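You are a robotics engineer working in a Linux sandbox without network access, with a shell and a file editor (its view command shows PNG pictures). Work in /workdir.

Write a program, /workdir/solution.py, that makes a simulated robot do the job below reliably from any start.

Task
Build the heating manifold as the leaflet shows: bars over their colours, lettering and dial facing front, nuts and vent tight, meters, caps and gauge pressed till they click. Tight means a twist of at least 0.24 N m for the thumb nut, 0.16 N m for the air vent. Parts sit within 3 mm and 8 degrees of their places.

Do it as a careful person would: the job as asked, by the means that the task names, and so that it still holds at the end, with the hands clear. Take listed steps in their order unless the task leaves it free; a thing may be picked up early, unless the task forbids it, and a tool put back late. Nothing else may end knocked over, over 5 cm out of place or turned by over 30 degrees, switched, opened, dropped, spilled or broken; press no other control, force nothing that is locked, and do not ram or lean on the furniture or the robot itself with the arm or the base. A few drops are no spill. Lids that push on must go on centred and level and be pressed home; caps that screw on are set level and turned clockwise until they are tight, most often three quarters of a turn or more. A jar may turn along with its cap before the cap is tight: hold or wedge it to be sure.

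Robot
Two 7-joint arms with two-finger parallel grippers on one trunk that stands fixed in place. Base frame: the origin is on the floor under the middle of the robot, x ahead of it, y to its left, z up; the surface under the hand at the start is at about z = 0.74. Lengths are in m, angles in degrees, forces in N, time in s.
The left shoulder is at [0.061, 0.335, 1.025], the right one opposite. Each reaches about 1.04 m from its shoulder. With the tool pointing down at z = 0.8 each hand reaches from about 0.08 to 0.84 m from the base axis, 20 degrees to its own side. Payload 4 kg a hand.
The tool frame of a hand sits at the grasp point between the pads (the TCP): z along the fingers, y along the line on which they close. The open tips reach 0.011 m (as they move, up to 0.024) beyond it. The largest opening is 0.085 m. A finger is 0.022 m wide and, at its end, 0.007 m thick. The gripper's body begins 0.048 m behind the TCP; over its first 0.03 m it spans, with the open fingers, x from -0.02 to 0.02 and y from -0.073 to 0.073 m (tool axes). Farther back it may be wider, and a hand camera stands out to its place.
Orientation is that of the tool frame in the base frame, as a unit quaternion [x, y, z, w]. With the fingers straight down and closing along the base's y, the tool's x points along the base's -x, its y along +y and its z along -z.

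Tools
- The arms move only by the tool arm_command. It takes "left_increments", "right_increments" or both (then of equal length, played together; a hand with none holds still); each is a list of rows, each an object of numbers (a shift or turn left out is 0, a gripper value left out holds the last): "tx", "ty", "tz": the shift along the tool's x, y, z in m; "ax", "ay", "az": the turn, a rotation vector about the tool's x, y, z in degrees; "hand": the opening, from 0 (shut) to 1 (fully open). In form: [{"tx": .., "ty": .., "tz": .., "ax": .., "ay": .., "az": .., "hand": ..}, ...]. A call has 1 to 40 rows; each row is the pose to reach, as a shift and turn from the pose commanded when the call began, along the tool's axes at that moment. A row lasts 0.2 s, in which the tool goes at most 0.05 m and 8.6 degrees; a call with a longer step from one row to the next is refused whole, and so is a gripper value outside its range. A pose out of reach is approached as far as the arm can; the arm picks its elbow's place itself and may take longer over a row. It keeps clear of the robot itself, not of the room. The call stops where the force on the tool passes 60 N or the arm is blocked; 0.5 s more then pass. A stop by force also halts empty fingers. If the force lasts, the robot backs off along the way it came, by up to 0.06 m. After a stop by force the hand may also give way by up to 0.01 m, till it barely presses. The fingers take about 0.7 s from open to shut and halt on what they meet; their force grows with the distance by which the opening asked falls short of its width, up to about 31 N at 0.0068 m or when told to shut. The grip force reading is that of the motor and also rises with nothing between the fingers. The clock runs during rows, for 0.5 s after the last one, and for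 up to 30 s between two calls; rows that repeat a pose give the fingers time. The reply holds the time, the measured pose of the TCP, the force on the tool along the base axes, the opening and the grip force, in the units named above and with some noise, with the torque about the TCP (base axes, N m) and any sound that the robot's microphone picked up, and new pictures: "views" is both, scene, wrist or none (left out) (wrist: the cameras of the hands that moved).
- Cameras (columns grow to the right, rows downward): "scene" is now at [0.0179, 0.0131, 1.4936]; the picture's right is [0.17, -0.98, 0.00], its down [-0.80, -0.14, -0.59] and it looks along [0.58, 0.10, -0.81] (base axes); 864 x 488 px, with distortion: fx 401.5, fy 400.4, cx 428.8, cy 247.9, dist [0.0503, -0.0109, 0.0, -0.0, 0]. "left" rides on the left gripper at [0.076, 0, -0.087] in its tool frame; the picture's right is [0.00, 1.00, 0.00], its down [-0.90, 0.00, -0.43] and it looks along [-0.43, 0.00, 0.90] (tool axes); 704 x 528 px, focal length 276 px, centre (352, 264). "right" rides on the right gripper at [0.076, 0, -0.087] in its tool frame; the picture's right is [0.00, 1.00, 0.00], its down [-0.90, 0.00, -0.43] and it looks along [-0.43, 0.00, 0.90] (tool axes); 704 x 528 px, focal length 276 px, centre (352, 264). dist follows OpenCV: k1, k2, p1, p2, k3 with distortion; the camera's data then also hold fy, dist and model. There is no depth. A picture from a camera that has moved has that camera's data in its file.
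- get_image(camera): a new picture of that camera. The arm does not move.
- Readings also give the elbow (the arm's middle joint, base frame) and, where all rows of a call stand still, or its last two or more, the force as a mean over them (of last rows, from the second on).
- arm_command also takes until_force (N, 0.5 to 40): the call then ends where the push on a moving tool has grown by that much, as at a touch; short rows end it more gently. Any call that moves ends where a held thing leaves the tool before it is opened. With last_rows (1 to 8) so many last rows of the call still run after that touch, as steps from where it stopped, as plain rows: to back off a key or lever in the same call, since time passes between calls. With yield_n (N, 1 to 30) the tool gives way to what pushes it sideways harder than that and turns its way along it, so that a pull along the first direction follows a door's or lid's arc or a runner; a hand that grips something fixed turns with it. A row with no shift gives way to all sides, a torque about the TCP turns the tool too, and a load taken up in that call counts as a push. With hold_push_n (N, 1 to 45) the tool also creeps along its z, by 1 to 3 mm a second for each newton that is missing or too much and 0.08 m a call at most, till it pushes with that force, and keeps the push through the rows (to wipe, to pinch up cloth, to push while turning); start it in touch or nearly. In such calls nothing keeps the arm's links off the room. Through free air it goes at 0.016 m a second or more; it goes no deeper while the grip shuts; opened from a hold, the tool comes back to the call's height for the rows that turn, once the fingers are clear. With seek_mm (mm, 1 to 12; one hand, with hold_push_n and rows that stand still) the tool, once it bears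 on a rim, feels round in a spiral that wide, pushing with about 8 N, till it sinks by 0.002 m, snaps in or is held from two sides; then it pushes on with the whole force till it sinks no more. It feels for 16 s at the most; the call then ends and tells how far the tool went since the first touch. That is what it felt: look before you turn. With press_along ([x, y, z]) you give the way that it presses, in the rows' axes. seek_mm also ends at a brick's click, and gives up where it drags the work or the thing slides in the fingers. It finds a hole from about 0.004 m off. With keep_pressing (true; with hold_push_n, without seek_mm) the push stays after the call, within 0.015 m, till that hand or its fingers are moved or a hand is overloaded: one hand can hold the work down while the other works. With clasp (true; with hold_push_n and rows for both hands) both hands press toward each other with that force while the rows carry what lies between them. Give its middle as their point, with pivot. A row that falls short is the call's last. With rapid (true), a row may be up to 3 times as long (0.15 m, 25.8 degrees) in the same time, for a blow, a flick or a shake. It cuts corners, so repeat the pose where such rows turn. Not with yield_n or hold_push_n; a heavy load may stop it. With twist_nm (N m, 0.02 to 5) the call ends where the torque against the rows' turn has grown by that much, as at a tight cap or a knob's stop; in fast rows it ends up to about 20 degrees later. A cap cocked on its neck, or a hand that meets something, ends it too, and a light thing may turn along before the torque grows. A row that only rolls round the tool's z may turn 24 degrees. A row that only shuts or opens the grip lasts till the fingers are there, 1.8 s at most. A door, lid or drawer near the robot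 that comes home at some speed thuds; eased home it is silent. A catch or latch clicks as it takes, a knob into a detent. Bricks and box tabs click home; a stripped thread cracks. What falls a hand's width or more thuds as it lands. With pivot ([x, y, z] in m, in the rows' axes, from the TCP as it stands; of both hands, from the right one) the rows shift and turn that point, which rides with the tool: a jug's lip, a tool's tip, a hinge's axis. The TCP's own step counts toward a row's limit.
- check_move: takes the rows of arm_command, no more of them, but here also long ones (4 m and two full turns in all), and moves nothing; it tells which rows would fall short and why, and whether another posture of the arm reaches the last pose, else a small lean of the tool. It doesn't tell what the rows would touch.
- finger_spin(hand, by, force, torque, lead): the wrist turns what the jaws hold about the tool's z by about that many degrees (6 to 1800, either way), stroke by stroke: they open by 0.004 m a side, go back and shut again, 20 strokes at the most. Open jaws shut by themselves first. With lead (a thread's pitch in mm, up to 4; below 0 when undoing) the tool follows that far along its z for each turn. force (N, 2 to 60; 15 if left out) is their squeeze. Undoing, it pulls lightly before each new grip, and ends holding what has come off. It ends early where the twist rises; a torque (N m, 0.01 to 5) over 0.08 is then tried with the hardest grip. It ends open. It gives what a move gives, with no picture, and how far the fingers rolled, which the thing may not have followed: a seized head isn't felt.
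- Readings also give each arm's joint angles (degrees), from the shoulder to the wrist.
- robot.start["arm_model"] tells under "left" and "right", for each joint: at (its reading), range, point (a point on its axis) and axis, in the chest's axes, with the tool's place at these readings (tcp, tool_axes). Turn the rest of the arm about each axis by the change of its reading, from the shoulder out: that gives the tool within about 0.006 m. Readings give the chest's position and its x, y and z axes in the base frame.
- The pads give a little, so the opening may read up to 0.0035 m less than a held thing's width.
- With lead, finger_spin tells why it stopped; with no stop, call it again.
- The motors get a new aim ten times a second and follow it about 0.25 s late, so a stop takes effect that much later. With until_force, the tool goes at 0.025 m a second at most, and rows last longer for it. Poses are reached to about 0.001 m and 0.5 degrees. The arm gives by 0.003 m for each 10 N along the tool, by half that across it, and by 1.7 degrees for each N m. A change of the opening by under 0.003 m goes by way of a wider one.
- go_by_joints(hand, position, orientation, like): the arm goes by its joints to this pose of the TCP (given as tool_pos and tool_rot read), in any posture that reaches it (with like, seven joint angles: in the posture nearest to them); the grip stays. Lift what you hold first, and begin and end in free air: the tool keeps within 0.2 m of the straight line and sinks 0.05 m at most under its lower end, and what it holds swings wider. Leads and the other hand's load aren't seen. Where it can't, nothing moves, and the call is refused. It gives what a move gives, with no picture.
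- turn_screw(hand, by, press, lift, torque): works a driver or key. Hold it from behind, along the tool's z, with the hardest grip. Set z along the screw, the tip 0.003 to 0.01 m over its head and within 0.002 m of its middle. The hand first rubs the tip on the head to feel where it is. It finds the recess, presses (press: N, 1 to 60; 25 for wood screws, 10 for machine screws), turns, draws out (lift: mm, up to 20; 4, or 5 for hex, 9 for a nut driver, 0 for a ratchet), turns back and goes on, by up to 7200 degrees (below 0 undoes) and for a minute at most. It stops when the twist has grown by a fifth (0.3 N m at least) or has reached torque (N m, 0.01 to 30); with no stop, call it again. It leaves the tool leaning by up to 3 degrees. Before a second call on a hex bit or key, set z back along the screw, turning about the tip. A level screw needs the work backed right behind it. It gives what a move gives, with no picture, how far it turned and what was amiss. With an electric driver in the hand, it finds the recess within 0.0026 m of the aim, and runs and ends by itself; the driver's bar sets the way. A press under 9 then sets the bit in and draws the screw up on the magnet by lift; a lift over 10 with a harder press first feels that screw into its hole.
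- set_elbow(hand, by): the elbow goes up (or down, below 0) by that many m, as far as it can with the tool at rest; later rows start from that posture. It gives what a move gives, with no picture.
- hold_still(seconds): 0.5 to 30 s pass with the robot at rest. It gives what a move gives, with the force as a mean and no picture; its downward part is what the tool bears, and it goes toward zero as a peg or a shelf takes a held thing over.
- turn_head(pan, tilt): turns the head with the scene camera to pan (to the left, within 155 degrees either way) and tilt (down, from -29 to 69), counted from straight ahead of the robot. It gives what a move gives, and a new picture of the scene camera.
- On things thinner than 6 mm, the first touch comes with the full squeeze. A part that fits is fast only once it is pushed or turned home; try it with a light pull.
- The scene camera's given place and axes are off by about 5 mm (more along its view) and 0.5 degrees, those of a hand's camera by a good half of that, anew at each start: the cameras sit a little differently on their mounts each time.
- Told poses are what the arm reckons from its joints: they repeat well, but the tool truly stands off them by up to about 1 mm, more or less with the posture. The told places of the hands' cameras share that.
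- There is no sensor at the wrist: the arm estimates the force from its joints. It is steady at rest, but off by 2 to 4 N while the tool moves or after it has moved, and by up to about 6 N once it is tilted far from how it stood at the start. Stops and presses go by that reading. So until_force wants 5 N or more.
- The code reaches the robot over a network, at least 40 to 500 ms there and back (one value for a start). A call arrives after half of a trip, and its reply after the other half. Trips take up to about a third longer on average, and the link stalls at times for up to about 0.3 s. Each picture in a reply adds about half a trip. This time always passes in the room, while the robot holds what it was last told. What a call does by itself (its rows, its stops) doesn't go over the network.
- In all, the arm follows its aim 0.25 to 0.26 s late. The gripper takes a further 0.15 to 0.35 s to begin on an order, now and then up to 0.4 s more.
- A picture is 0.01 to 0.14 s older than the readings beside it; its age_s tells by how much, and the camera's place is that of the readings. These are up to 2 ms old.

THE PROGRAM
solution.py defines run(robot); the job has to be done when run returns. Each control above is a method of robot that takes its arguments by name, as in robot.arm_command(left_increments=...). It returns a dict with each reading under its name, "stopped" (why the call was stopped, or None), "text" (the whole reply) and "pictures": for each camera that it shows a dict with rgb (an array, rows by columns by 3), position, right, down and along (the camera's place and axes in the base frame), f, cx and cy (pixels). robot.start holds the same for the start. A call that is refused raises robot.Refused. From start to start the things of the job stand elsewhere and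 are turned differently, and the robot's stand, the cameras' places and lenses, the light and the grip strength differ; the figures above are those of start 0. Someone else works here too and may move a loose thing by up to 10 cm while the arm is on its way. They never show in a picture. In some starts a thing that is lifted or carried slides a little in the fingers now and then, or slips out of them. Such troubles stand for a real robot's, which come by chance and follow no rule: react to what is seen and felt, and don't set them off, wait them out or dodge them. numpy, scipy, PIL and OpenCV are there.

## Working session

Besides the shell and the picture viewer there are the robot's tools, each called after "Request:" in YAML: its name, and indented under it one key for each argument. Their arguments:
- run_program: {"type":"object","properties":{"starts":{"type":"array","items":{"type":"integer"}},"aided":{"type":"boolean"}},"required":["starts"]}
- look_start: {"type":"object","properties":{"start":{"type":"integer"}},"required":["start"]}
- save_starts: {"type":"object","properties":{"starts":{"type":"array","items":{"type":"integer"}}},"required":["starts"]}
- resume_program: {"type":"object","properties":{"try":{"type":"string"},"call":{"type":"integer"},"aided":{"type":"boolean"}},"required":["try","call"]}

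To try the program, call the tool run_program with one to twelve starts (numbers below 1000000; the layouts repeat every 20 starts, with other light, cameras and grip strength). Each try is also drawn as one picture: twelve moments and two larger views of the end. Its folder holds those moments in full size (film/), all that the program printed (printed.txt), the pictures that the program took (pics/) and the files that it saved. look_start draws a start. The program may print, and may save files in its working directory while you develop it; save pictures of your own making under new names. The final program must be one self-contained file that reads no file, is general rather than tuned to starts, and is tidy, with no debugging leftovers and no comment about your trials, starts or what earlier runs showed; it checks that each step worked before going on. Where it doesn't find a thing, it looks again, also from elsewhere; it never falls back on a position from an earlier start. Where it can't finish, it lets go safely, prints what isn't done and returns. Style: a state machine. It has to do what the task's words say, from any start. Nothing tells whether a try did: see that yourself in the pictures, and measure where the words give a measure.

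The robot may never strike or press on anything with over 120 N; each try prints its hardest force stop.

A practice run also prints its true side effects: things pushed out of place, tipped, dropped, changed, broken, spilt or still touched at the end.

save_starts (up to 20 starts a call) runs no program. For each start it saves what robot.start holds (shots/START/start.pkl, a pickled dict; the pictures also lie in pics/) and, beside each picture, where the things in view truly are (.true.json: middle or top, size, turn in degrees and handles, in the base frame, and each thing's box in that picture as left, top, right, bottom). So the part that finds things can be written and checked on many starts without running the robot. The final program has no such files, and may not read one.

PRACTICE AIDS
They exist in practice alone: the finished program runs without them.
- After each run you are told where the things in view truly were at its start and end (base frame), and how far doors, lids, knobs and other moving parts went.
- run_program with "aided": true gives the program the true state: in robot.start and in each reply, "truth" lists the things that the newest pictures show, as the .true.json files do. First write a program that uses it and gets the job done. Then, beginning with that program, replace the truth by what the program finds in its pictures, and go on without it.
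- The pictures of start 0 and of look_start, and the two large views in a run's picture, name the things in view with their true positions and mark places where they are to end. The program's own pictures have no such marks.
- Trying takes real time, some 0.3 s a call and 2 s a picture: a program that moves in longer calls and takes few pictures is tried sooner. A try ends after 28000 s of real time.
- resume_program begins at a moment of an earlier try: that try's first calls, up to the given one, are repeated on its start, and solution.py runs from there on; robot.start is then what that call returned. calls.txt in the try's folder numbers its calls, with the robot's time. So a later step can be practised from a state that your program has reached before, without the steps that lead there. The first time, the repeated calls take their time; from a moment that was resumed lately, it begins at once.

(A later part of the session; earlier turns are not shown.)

```bash
cd /workdir && wc -l src/*.py && cat src/a_geom.py src/b_parts.py src/c_vision.py
```

```text
   184 src/a_geom.py
   256 src/b_parts.py
   305 src/c_vision.py
   265 src/d_bench.py
   211 src/e_arm.py
   220 src/f_plan.py
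   582 src/g_machine.py
  2023 total
import contextlib
import copy
import itertools
from dataclasses import dataclass, field, replace
from functools import lru_cache

import cv2
import numpy as np
from scipy.spatial.transform import Rotation

# ----------------------------------------------------------------------------
# Poses. Lengths are in mm and angles in degrees; a pose is a 4 x 4 matrix.
# ----------------------------------------------------------------------------

inv = np.linalg.inv
norm = np.linalg.norm


def pose(x=0.0, y=0.0, z=0.0, yaw=0.0, pitch=0.0, roll=0.0):
    a, b, c = np.radians([yaw, pitch, roll])
    ca, sa, cb, sb, cc, sc = np.cos(a), np.sin(a), np.cos(b), np.sin(b), np.cos(c), np.sin(c)
    return np.array([[ca * cb, ca * sb * sc - sa * cc, ca * sb * cc + sa * sc, x],
                     [sa * cb, sa * sb * sc + ca * cc, sa * sb * cc - ca * sc, y],
                     [-sb, cb * sc, cb * cc, z],
                     [0.0, 0.0, 0.0, 1.0]])


def frame(matrix, position):
    result = np.eye(4)
    result[:3, :3] = matrix
    result[:3, 3] = position
    return result


def carry(place, points):
    return np.asarray(points, float) @ place[:3, :3].T + place[:3, 3]


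def raised(place, height):
    return pose(z=height) @ place


def tool_pose(x, y, z, yaw, lean=0.0, roll=0.0):
    """Fingers down; at yaw 0 the hand camera is on the robot's side, and a lean points the fingers away from it."""
    return pose(x, y, z, yaw, -lean, roll) @ pose(pitch=180)


def wrap(angle):
    return (angle + 180.0) % 360.0 - 180.0


def heading(vector):
    return np.degrees(np.arctan2(vector[1], vector[0]))


def yaw_of(place):
    return heading(place[:2, 1]) - 90.0


def tilt_of(place):
    return np.degrees(np.arccos(np.clip(place[2, 2], -1.0, 1.0)))


def alike(a, b, distance, angle):
    step = inv(a) @ b
    return norm(step[:3, 3]) < distance and np.trace(step) > 2 + 2 * np.cos(np.radians(angle))


def apart(a, b):
    """Level distance between two poses."""
    return norm(a[:2, 3] - b[:2, 3])


# ----------------------------------------------------------------------------
# Shapes: unions of convex prisms, for edge matching, hiding and clearance.
# ----------------------------------------------------------------------------

def circle(radius, x=0.0, y=0.0, sides=24, first=0.0):
    angles = np.radians(first + np.arange(sides) * 360.0 / sides)
    return np.c_[x + radius * np.cos(angles), y + radius * np.sin(angles)]


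def hexagon(across, x=0.0, y=0.0, first=0.0):
    return circle(across / np.sqrt(3.0), x, y, 6, first)


def rectangle(length, width, x=0.0, y=0.0):
    return np.array([[-1, -1], [1, -1], [1, 1], [-1, 1]]) * [length / 2, width / 2] + [x, y]


ALONG_X = frame([[0, 0, 1], [1, 0, 0], [0, 1, 0]], 0)   # outline in (y, z), drawn along x
ALONG_Y = frame([[1, 0, 0], [0, 0, -1], [0, 1, 0]], 0)  # outline in (x, z), drawn along -y


class Prism:
    """An outline drawn from `low` to `high`, with further outlines `on` its top and `under` it."""

    def __init__(self, outline, low, high, on=(), under=(), place=np.eye(4), step=2.5):
        outline = cv2.convexHull(np.float32(outline))[:, 0].astype(float)
        count = len(outline)
        sides = np.roll(outline, -1, 0) - outline
        normals = np.c_[sides[:, 1], -sides[:, 0], np.zeros(count)] / norm(sides, axis=1)[:, None]
        offsets = np.r_[(normals[:, :2] * outline).sum(1), high, -low]
        self.normals = np.r_[normals, [[0, 0, 1], [0, 0, -1]]] @ place[:3, :3].T
        self.offsets = offsets + self.normals @ place[:3, 3]
        self.corners = carry(place, [(*p, z) for p in outline for z in (low, high)])
        top, bottom = count, count + 1
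        lines = []
        for i, (a, b) in enumerate(zip(outline, np.roll(outline, -1, 0))):
            lines += [((*a, high), (*b, high), i, top, True), ((*a, low), (*b, low), i, bottom, True),
                      ((*a, low), (*a, high), i, (i - 1) % count, count <= 6)]
        for marks, z, face in ((on, high, top), (under, low, bottom)):
            lines += [((*a, z), (*b, z), face, face, True) for mark in marks for a, b in zip(mark, np.roll(mark, -1, 0))]
        points, tangents, faces, creases = [], [], [], []
        for a, b, one, other, crease in lines:
            run = np.subtract(b, a)
            pieces = max(1, round(norm(run) / step))
            points.append(a + run * ((np.arange(pieces) + 0.5) / pieces)[:, None])
            tangents += [run / norm(run)] * pieces
            faces += [(one, other)] * pieces
            creases += [crease] * pieces
        self.points = carry(place, np.vstack(points))
        self.tangents = np.array(tangents) @ place[:3, :3].T
        self.faces, self.creases = np.array(faces), np.array(creases)

    def moved(self, place):
        other = copy.copy(self)
        other.normals = self.normals @ place[:3, :3].T
        other.offsets = self.offsets + other.normals @ place[:3, 3]
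        other.corners, other.points = carry(place, self.corners), carry(place, self.points)
        other.tangents = self.tangents @ place[:3, :3].T
        return other


class Shape:
    """`drawn` prisms give edges to match; `plain` ones only hide things and take up room."""

    def __init__(self, drawn, plain=()):
        self.drawn, self.plain = list(drawn), list(plain)
        self.prisms = prisms = self.drawn + self.plain
        self.normals = np.vstack([p.normals for p in prisms])
        self.offsets = np.concatenate([p.offsets for p in prisms])
        self.firsts = np.cumsum([0] + [len(p.offsets) for p in prisms[:-1]])
        self.corners = np.vstack([p.corners for p in prisms])
        self.skin = np.vstack([self.corners] + [p.points for p in prisms])
        self.radius = norm(self.corners, axis=1).max()
        self.middle = pose(*(self.corners.min(0) + self.corners.max(0)) / 2)
        if self.drawn:
            self.points, self.tangents, self.faces, self.creases = map(np.concatenate, zip(
                *((p.points, p.tangents, p.faces + first, p.creases) for p, first in zip(self.drawn, self.firsts))))

    def moved(self, place):
        return Shape([p.moved(place) for p in self.drawn], [p.moved(place) for p in self.plain])

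    def __add__(self, other):
        return Shape(self.drawn + other.drawn, self.plain + other.plain)

    def facing(self, eyes, which=slice(None)):
        """Which edge points lie on a contour, or on a crease that is turned toward each eye."""
        front = eyes @ self.normals.T > self.offsets
        one, other = front[..., self.faces[which, 0]], front[..., self.faces[which, 1]]
        return (one ^ other) | (one & other & self.creases[which])

    def edges(self, eye):
        """Points and directions of the edges that show from `eye`."""
        shown = self.facing(eye)
        points, tangents = self.points[shown], self.tangents[shown]
        free = self.entry(eye, points, -0.15) == 1
        return points[free], tangents[free]

    def entry(self, eye, points, margin):
        """The share of the way from `eye` to each point at which the shape, grown by `margin`, is met; else 1."""
        slope = (points - eye) @ self.normals.T
        slope[slope == 0] = 1e-9
        share = (self.offsets + margin - self.normals @ eye) / slope
        enter = np.maximum.reduceat(np.where(slope < 0, share, 0.0), self.firsts, 1)
        leave = np.minimum.reduceat(np.where(slope > 0, share, 1.0), self.firsts, 1)
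        return np.where(np.maximum(enter, 0.0) < np.minimum(leave, 1.0), enter, 1.0).min(1)

    def gap(self, points):
        """A lower bound of each point's distance from the shape; below 0 inside."""
        return np.maximum.reduceat(points @ self.normals.T - self.offsets, self.firsts, 1).min(1)


# ----------------------------------------------------------------------------
# The gripper and its grips
# ----------------------------------------------------------------------------

FULL_OPENING = 85
INSET = 4.0              # a part is pinched this far from the finger tips
ALL_ROUND, ACROSS = range(0, 360, 15), (0, 180)
LEANS = (0, 10, -10, 20, -20, 30, -30)


def gripper_tip(width):
    """How far the finger tips reach beyond the TCP at this opening."""
    return np.sqrt(57.15 ** 2 - (width / 2 - 5.4) ** 2) - 32.9


@lru_cache(maxsize=None)
def gripper_shape(width, whole=True):
    """The fingers and the palm; the whole of it includes the wrist and the camera."""
    tip, y = gripper_tip(width), width / 2
    prisms = [Prism(rectangle(40, 80), -100, -47, step=12)]
    if whole:
        prisms += [Prism(circle(42, sides=8), -360, -97, step=30), Prism(rectangle(36, 32, 82), -120, -81, step=12),
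                   Prism(rectangle(70, 110, 45), -220, -128, step=30)]
    for side in (1, -1):
        for half, outline in ((11, [(y, tip), (y + 7, tip), (y + 7, tip - 38), (y, tip - 38)]),
                              (8, [(y + 7, tip - 6), (y + 13, tip - 6), (y + 13, tip - 42), (y + 7, tip - 42)]),
                              (14, [(y, tip - 37), (y + 14, tip - 38), (y + 31, tip - 45), (69, tip - 100), (y, -70)]),
                              (19.5, [(y + 1, tip - 44), (y + 12, tip - 44), (22, -85), (6, -85)])):
            prisms.append(Prism(np.array(outline) * [side, 1], -half, half, place=ALONG_X, step=8))
    return Shape([], prisms)


@dataclass(eq=False)
class Grip:
    place: np.ndarray       # the tool in the part's frame
    width: float            # of the part between the fingers
    opening: int            # of the fingers on their way in and out
    cost: float

    def pinch(self):
        """The middle between the pads' ends, in the tool's frame."""
        return pose(z=gripper_tip(self.width) - INSET)


def grips(width, tip, yaws=ALL_ROUND, leans=LEANS, offsets=(0,), best_lean=0, slack=13):
    """Grips at offsets along a part's x, with the finger tips `tip` above its underside."""
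    result = []
    for x, yaw, lean in itertools.product(offsets, yaws, leans):
        slant = np.radians(abs(lean))
        pinch = tool_pose(x, 0, tip + 11 * np.sin(slant) + INSET * np.cos(slant), yaw, lean)
        result.append(Grip(pinch @ pose(z=INSET - gripper_tip(width)), width, round(width + slack),
                           0.06 * (abs(lean) - best_lean) ** 2 + abs(x - offsets[0])))
    return result


# ----------------------------------------------------------------------------
# The kit and its surroundings. A thing's origin is the middle of its underside.
# ----------------------------------------------------------------------------

BENCH_Z = 740.0
ROW_Y = 45.0             # the bars lie this far before and behind the bracket's middle
STUD_X = 125.0
PORT_X = (-78.0, -28.0, 22.0, 76.0)
CRADLE_Z = 42.0          # the bars' underside above the bench
STAND_Z = 28.0           # the same on their stand
RACK_Z = 5.0             # floor of the rack's holes
RACK_HOLES = [(x, y) for y in (32, -32) for x in (-90, -30, 30, 90)]


@dataclass(eq=False)
class Kind:
    """A sort of thing, in one of the ways in which it can rest."""
    name: str
    shape: Shape
    paint: list                     # colours, each with points that show it
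    repeat: int = 0                 # it looks the same after this turn; 0 for a round thing
    grips: list = ()
    signs: list = ()                # the faces that tell its sides apart
    part: "Kind" = None             # the same thing upright
    righting: "Way" = None          # how to turn it toward that
    rest: np.ndarray = field(default_factory=pose)  # the pose of the upright thing in this kind's frame
    twin: tuple = None              # the kind and the pose that give the same outline the other way round

    def __post_init__(self):
        self.part = self.part or self


@dataclass(eq=False)
class Sign:
    """A face at z = 0 of `place`, and how light its middle is beside its rim or, with no rim, beside the bench."""
    place: np.ndarray
    rim: float
    least: float = -np.inf
    most: float = np.inf


@dataclass(eq=False)
class Way:
    """Held by one of `grips` and let go at `release` from a spot, a part comes to rest there as `result`."""
    grips: list
    release: np.ndarray
    result: Kind


def dots(xs, ys, zs):
    return np.array(list(itertools.product(xs, ys, zs)), float)


def hoops(radius, *heights):
    return np.array([(x, y, z) for z in heights for x, y in circle(radius, sides=8)])


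def bracket_kind():
    stripes = [rectangle(220.3, 40.3, 0, side * ROW_Y) for side in (1, -1)]
    prisms = [Prism(rectangle(298.5, 162.8), 2.5, 12, stripes, step=4)]
    for x in (STUD_X, -STUD_X):
        prisms += [Prism(circle(3.8, x, sides=12), 67.5, 97.7), Prism(hexagon(13.8, x, first=30), 12, 67.5)]
        for y in (ROW_Y, -ROW_Y):
            outlines = [rectangle(45.8, 28, y, 26)]
            post = np.array([(16.5, 12), (22.9, 12), (22.9, 60), (19.9, 60), (16.5, 50)])
            outlines += [post * [side, 1] + [y, 0] for side in (1, -1)]
            prisms += [Prism(outline, x - 8.9, x + 8.9, place=ALONG_X, step=4) for outline in outlines]
    along = np.linspace(-106, 106, 8)
    around = np.r_[dots(along, (-88, 88), [6]), dots((-157, 157), (-75, 75), (0, 6))]
    paint = [("blue", dots(along, (29, 61), [12])), ("red", dots(along, (-29, -61), [12])),
             ("grey", np.r_[dots(along, (-20, 20), [12]), dots((-144, -115, 115, 144), (-76, -45, 45, 76), [12])]),
             ("bench", around)]
    return Kind("bracket", Shape(prisms), paint, 360)


def bar_kind(colour):
    prisms = [Prism(rectangle(272, 31.2), 0, 30.8, step=5)]
    for x, (outer, inner) in zip(PORT_X, [(12.9, 9.25)] * 3 + [(11.25, 6.8)]):
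        prisms.append(Prism(circle(outer, x), 30.8, 43.3, [circle(inner, x)]))
    for side in (1, -1):
        prisms.append(Prism(circle(20, 0, 15.8, 16), *sorted((side * 136, side * 145.4)), place=ALONG_X, step=6))
    prisms += [Prism(circle(8.2, x, sides=8), -20, 0) for x in PORT_X[:3]]
    shape = Shape(prisms, [Prism(rectangle(312, 26), 3, 28, step=8)])
    paint = [(colour, dots((-130, -115, -100, -53, -3, 49, 100, 115, 130), (-11, 11), (6, 26))),
             ("brass", np.r_[dots((-145, 145), (-9, 9), [20]), dots(PORT_X[:3], (-11, 11), [41])])]
    return Kind(colour + " bar", shape, paint, 360, grips(32, 8, ACROSS))


def leaflet_kind():
    """The leaflet, from the middle of its foot, with the boxes and the walls that it stands among."""
    board = Prism([(0, 0), (150, 260), (150, 0)], -212, 212, place=ALONG_Y, step=12)
    room = [Prism(rectangle(200, 1400, 180), 0, 62, step=200), Prism(rectangle(100, 1400, 210), 0, 900, step=200),
            Prism(rectangle(1400, 100, -400, 675), 0, 900, step=200)]
    across = np.linspace(-205, 205, 20)
    paint = [("grey", dots([3], across, [5])), ("bench", dots([-7], across, [0])),
             ("grey", dots([3], (-207, -200, -190, 190, 200, 207), [5])), ("bench", dots((4, 14, 24), (-222, 222), [0]))]
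< truncated lines 345-485 >
...f.colours["black"] = self.colours["grey"] | self.colours["bench"] & (self.light < 0.45)

    def read(self, image, pixels):
        columns, rows = np.moveaxis(np.clip(np.rint(pixels), 0, self.size - 1).astype(int), -1, 0)
        return image[rows, columns]

    def pixels(self, points):
        """Pixels of points given in the camera's frame."""
        flat = points[..., :2] / np.maximum(points[..., 2:], 1.0)
        if self.dist.any():
            r2 = np.minimum((flat ** 2).sum(-1, keepdims=True), 4.0)
            flat = flat * (1 + r2 * (self.dist[0] + r2 * (self.dist[1] + r2 * self.dist[4])))
        return self.centre + self.focal * flat

    def project(self, points):
        return self.pixels(carry(inv(self.place), points))

    def scale(self, place):
        """Pixels to the mm at this pose."""
        return self.focal[0] / norm(place[:3, 3] - self.place[:3, 3])

    def sees(self, points, blockers=()):
        """Pixels of points given in the camera's frame, and which of them are in plain sight."""
        pixels = self.pixels(points)
        shown = (points[:, 2] > 10) & (pixels > 3).all(1) & (pixels < self.size - 4).all(1)
        for shape, place in self.blockers + list(blockers):
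            relative = inv(place) @ self.place
            shown[shown] = shape.entry(relative[:3, 3], carry(relative, points[shown]), 1.0) == 1
        return pixels, shown

    def cover(self, shapes, grown=0):
        """The pixels that the shapes cover, grown by so many pixels."""
        mask = np.zeros(self.size[::-1], np.uint8)
        for shape, place in shapes:
            for prism in shape.prisms:
                corners = carry(inv(self.place) @ place, prism.corners)
                if corners[:, 2].min() > 5:
                    cv2.fillConvexPoly(mask, cv2.convexHull(np.int32(np.rint(self.pixels(corners)))), 1)
        return cv2.dilate(mask, cv2.getStructuringElement(cv2.MORPH_ELLIPSE, (2 * grown + 1,) * 2)) > 0

    def clear(self, shapes=()):
        """The pixels that neither the hands nor these shapes cover."""
        mask = ~self.cover(self.blockers, 4) & ~self.cover(shapes, 2)
        mask[[0, -1]] = mask[:, [0, -1]] = False
        return mask

    def outline(self, shape, relative, blockers=()):
        """The visible edge points of a shape at `relative` to the camera, their pixels and normals."""
        points, tangents = shape.edges(inv(relative)[:3, 3])
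        pixels, shown = self.sees(carry(relative, points), blockers)
        points, tangents, pixels = points[shown], tangents[shown], pixels[shown]
        run = self.pixels(carry(relative, points + 0.5 * tangents)) - pixels
        return points, pixels, run[:, ::-1] * [1, -1] / np.maximum(norm(run, axis=1), 1e-9)[:, None]

    def nearest_edges(self, pixels, normals, reach):
        """How far along each normal the picture has an edge, and how clear it is (0 to 1)."""
        steps = np.arange(-reach - 1, reach + 1.01, 0.5)
        spots = np.float32(pixels[:, None] + steps[None, :, None] * normals[:, None])
        profile = cv2.remap(self.lab, spots, None, cv2.INTER_LINEAR, borderMode=cv2.BORDER_REPLICATE)
        slope = norm(profile[:, 2:] - profile[:, :-2], axis=2)
        middle, steps = slope[:, 1:-1], steps[2:-2]
        peak = (middle >= slope[:, :-2]) & (middle >= slope[:, 2:])
        best = np.argmax(peak * middle * np.exp(-(steps / reach) ** 2), 1)
        rows = np.arange(len(best))
        a, b, c = slope[rows, best], slope[rows, best + 1], slope[rows, best + 2]
        offsets = steps[best] + 0.25 * (a - c) / np.minimum(a - 2 * b + c, -1e-6)
        return np.clip(offsets, -reach, reach), peak[rows, best] * b * b / (b * b + 9)


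def align(shape, terms, spread, farthest, blockers=()):
    """Fit unknowns x so that the shape's edges lie on those of the pictures, up to `farthest` pixels off.

    Each term is a view and a function of x that gives the shape's pose in its camera's frame.
    Returns x and the share of the edges that found a match.
    """
    x, weights = np.zeros(len(spread)), 1 / np.maximum(spread, 1e-4) ** 2
    for reach in [*farthest * 0.75 ** np.arange(np.log(1.7 / farthest) / np.log(0.75)), 1.5, 1.5]:
        slopes, offsets, clear = [], [], []
        for view, relative in terms:
            points, pixels, normals = view.outline(shape, relative(x), blockers)
            if len(points):
                offset, clearness = view.nearest_edges(pixels, normals, reach)
                shifts = [view.pixels(carry(relative(x + 0.01 * unit), points)) - pixels for unit in np.eye(len(x))]
                slopes.append((np.array(shifts) * normals).sum(2).T / 0.01)
                offsets.append(offset)
                clear.append(clearness)
        if sum(map(len, offsets)) < 12:
            return x, 0.0
        trust = np.concatenate([each * min(1, 50 / len(each)) for each in clear])
        slopes, offsets, clear = np.vstack(slopes), np.concatenate(offsets), np.concatenate(clear)
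        step = np.zeros(len(x))
        for _ in range(6):
            weighted = slopes.T * (trust / (1 + ((offsets - slopes @ step) / (0.3 * reach)) ** 2))
            step = np.linalg.solve(weighted @ slopes + np.diag(weights), weighted @ offsets - weights * x)
        x = x + step
    return x, np.mean(clear * (np.abs(offsets - slopes @ step) < 1.2))


def fit(views, shape, place, spread, reach, blockers=()):
    """The pose within about `reach` of `place` at which the shape matches best, and how well.

    `spread` tells how unsure x, y, z, yaw, pitch and roll are, in the shape's own axes.
    """
    terms = [(view, lambda x, start=inv(view.place) @ place: start @ pose(*x)) for view in views]
    x, quality = align(shape, terms, spread, max(4.0, reach * views[0].scale(place)), blockers)
    return place @ pose(*x), quality


def best_fit(views, shape, places, *arguments):
    return max((fit(views, shape, place, *arguments) for place in places), key=lambda result: result[1])


def colour_share(sights, colour, points):
    """For each row of points, the share that has this colour; a sight is a view and its clear pixels."""
    seen = hits = 0
    for view, clear in sights:
        pixels = view.project(points)
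        shown = view.read(clear, pixels)
        seen, hits = seen + shown.sum(-1), hits + (shown & view.read(view.colours[colour], pixels)).sum(-1)
    return hits / np.maximum(seen, 0.6 * points.shape[-2])


def candidates(sights, kind, rests, spots, least):
    """The best poses of a kind by its colours, trying each resting pose at each spot."""
    rows = []
    for number, rest in enumerate(rests):
        paint = [(colour, carry(rest, points)) for colour, points in kind.paint]
        chosen = spots[colour_share(sights, paint[0][0], spots[:, None] + paint[0][1][::5]) > least / 2]
        scores = np.mean([colour_share(sights, colour, chosen[:, None] + points) for colour, points in paint], 0)
        rows.append(np.c_[scores, np.full(len(scores), number), chosen + rest[:3, 3]][scores >= least])
    rows, places = np.vstack(rows), []
    while len(rows) and len(places) < 12:
        best = rows[np.argmax(rows[:, 0])]
        distances = norm(rows[:, 2:] - best[2:], axis=1)
        as_good = rows[(distances < 14) & (rows[:, 0] > best[0] - 0.02)]
        number = as_good[np.argmin(norm(as_good[:, 2:] - as_good[:, 2:].mean(0), axis=1)), 1]
        places.append(frame(rests[int(number)][:3, :3], as_good[as_good[:, 1] == number, 2:].mean(0)))
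        rows = rows[distances > 0.7 * kind.shape.radius]
    return places


def feet_up(view, place):
    """Whether the upper side of a strap shows the dark steps of its feet, from -1 to 1; 0 if no end is in sight."""
    votes = []
    for end in inv(view.place) @ place @ [pose(), pose(yaw=180)]:
        pixels, shown = view.sees(carry(end, dots(np.arange(50, 67, 0.5), (-5, 0, 5), [14])))
        light = view.read(view.light, pixels).reshape(-1, 3).mean(1)
        beside = np.minimum(np.maximum.accumulate(light), np.maximum.accumulate(light[::-1])[::-1])
        if shown.all() and inv(end)[0, 3] < 50:
            votes.append(np.clip((0.72 - (light / beside).min()) / 0.15, -1, 1))
    return max(votes, default=0.0)


def sense(view, kind, place):
    """How well the sides that face the camera look as they should, from -1 to 1; 0 if none does."""
    if kind in (STRAP, UPTURNED_STRAP):
        return feet_up(view, place) * (-1 if kind is STRAP else 1)
    votes = []
    for sign in kind.signs:
        face = inv(view.place) @ place @ sign.place
        facing = -face[:3, 2] @ face[:3, 3] / norm(face[:3, 3])
        pixels, shown = view.sees(carry(face, np.r_[hoops(4, 0), hoops(8, 0), hoops(sign.rim, 0)]))
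        light = view.read(view.light, pixels)
        ratio = np.median(light[:16]) / (np.median(light[16:]) if sign.rim else 1)
        if facing > 0.15 and shown.mean() > 0.8:
            votes.append(min(1, (facing - 0.15) / 0.3) * np.clip(min(ratio - sign.least, sign.most - ratio) / 0.15, -1, 1))
    return np.mean(votes) if votes else 0.0


def stands_out(view, clear, kind, place):
    """How well the kind at this pose matches a patch of its colour with bare bench around it (0 to 1)."""
    scale = view.scale(place)
    inner, outer = (view.cover([(kind.shape, place)], int(grown)) for grown in (1.5 + scale, 3 + 3.5 * scale))
    ring = outer & ~inner
    bare = (ring & clear & view.colours["bench"]).sum() / max((ring & clear).sum(), 0.5 * ring.sum(), 1)
    colour, points = kind.paint[0]
    points = carry(place, points)[None]
    own, bench = (colour_share([(view, clear)], each, points)[0] for each in (colour, "bench"))
    return min(bare, (own + max(own, 1 - bench)) / 2)


class Scan:
    """A view made ready for rating many poses at once: how far off the known shapes are, and how its edges run."""

    def __init__(self, view, shapes):
        self.view, self.depth = view, np.full(view.size[::-1] // 2, 1000.0)
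        for shape, place in view.blockers + shapes:
            rows, columns = np.nonzero(view.cover([(shape, place)], 2)[::2, ::2])
            ends = 1000 * np.c_[(2 * np.c_[columns, rows] - view.centre) / view.focal, np.ones(len(rows))]
            relative = inv(place) @ view.place
            depths = 1000 * shape.entry(relative[:3, 3], carry(relative, ends), 0.5)
            self.depth[rows, columns] = np.minimum(self.depth[rows, columns], depths)
        self.depth = cv2.resize(self.depth, view.size, interpolation=cv2.INTER_NEAREST)
        self.depth[[0, -1]] = self.depth[:, [0, -1]] = 0
        down, right = np.gradient(view.lab, axis=(0, 1))
        squares = ((down - 1j * right) ** 2).sum(2)
        squares /= abs(squares) + 4
        self.grain = np.dstack([squares.real, squares.imag])    # the edges' direction, at twice its angle

    def sees(self, points):
        pixels = self.view.pixels(points)
        return pixels, points[..., 2] < self.view.read(self.depth, pixels)

    def colours(self, kind, places):
        """For each pose, the share of the kind's paint that is in sight, and the share that looks as it should."""
        relative, seen, hits = inv(self.view.place) @ places, 0, 0
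        paint = [(colour, points[::len(points) // 12 + 1]) for colour, points in kind.paint if colour != "bench"]
        for colour, points in paint:
            pixels, shown = self.sees(points @ relative[:, :3, :3].transpose(0, 2, 1) + relative[:, None, :3, 3])
            seen, hits = seen + shown.mean(1), hits + (shown & self.view.read(self.view.colours[colour], pixels)).mean(1)
        return np.array([seen, hits]) / len(paint)

    def edges(self, shape, places, blur):
        """The same for the shape's edges, which may be off by about `blur` pixels."""
        relative, some = inv(self.view.place) @ places, slice(None, None, len(shape.points) // 250 + 1)
        turns, shifts = relative[:, :3, :3], relative[:, :3, 3]
        owners, numbers = np.nonzero(shape.facing(-np.einsum("kij,ki->kj", turns, shifts), some))
        points, runs = (np.einsum("kij,kj->ki", turns[owners], each[some][numbers]) for each in (shape.points, shape.tangents))
        pixels, shown = self.sees(points + shifts[owners])
        runs = self.view.pixels(points + shifts[owners] + runs) - pixels
        angles = 2 * np.arctan2(runs[:, 1], runs[:, 0])
        grain = self.view.read(cv2.GaussianBlur(self.grain, (0, 0), blur), pixels) * np.hypot(1, 0.6 * blur)
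        hits = np.clip(grain[:, 0] * np.cos(angles) + grain[:, 1] * np.sin(angles), -0.2, 1)
        return np.array([np.bincount(owners, each, len(places)) for each in (shown, shown * hits)]) / np.bincount(owners)


def scattered(random, count, shift, turn):
    """Random poses with these spreads of position and of yaw, pitch and roll."""
    places = np.tile(np.eye(4), (count, 1, 1))
    places[:, :3, :3] = Rotation.from_euler("ZYX", random.normal(0, turn, (count, 3)), degrees=True).as_matrix()
    places[:, :3, 3] = random.normal(0, shift, (count, 3))
    return places


def hunt(scans, kind, spots):
    """The poses of any tilt at which a kind may lie, by random trials from the spots that close in on the best."""
    def share(ratings):
        seen, hits = np.sum(ratings, 0)
        return hits / np.maximum(seen, 0.75 * len(scans))

    def rate(places, blur=0):
        places = places @ inv(middle)
        colours = share([scan.colours(kind, places) for scan in scans])
        return colours + (2 * share([scan.edges(kind.shape, places, blur) for scan in scans]) if blur else 0)

    random, middle, size = np.random.default_rng(0), kind.shape.middle, np.ptp(kind.shape.corners, axis=0)
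    swing = 120 / np.maximum(np.roll(size, 1), np.roll(size, -1))[::-1]
    places = scattered(random, len(spots), 0, (999, 12, 999) if size[0] > 100 else 999)
    places[:, :3, 3] = spots
    scores = rate(places)
    rounds = [(400, 2.5, 3), (250, 2, 3), (150, 2, 2), (100, 1.5, 2), (60, 1, 1.4), (40, 1, 1), (30, 0.6, 1)]
    if size[0] > 200:
        rounds = [(2000, 12, 0), (1500, 9, 0), (1000, 6, 0), (700, 4, 3)] + rounds
    else:
        places = places[scores > min(0.6, np.quantile(scores, 0.998))][:20000]
        scores = rate(places, 3)
    for count, step, blur in rounds:
        places = places[np.argsort(-scores)[:count]]
        changes = scattered(random, 16 * len(places), step, step * swing).reshape(-1, 16, 4, 4)
        changes[:, 0] = np.eye(4)
        trials = places[:, None] @ changes
        rated = rate(trials.reshape(-1, 4, 4), blur).reshape(-1, 16)
        places, scores = trials[np.arange(len(trials)), rated.argmax(1)], rated.max(1)
    distinct = []
    for place in places[np.argsort(-scores)]:
        if len(distinct) < 4 and not any(norm((place - other)[:3, 3]) < 8 and tilt_of(inv(other) @ place) < 37
                                         for other in distinct):
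            distinct.append(place)
    return [place @ inv(middle) for place in distinct]
```

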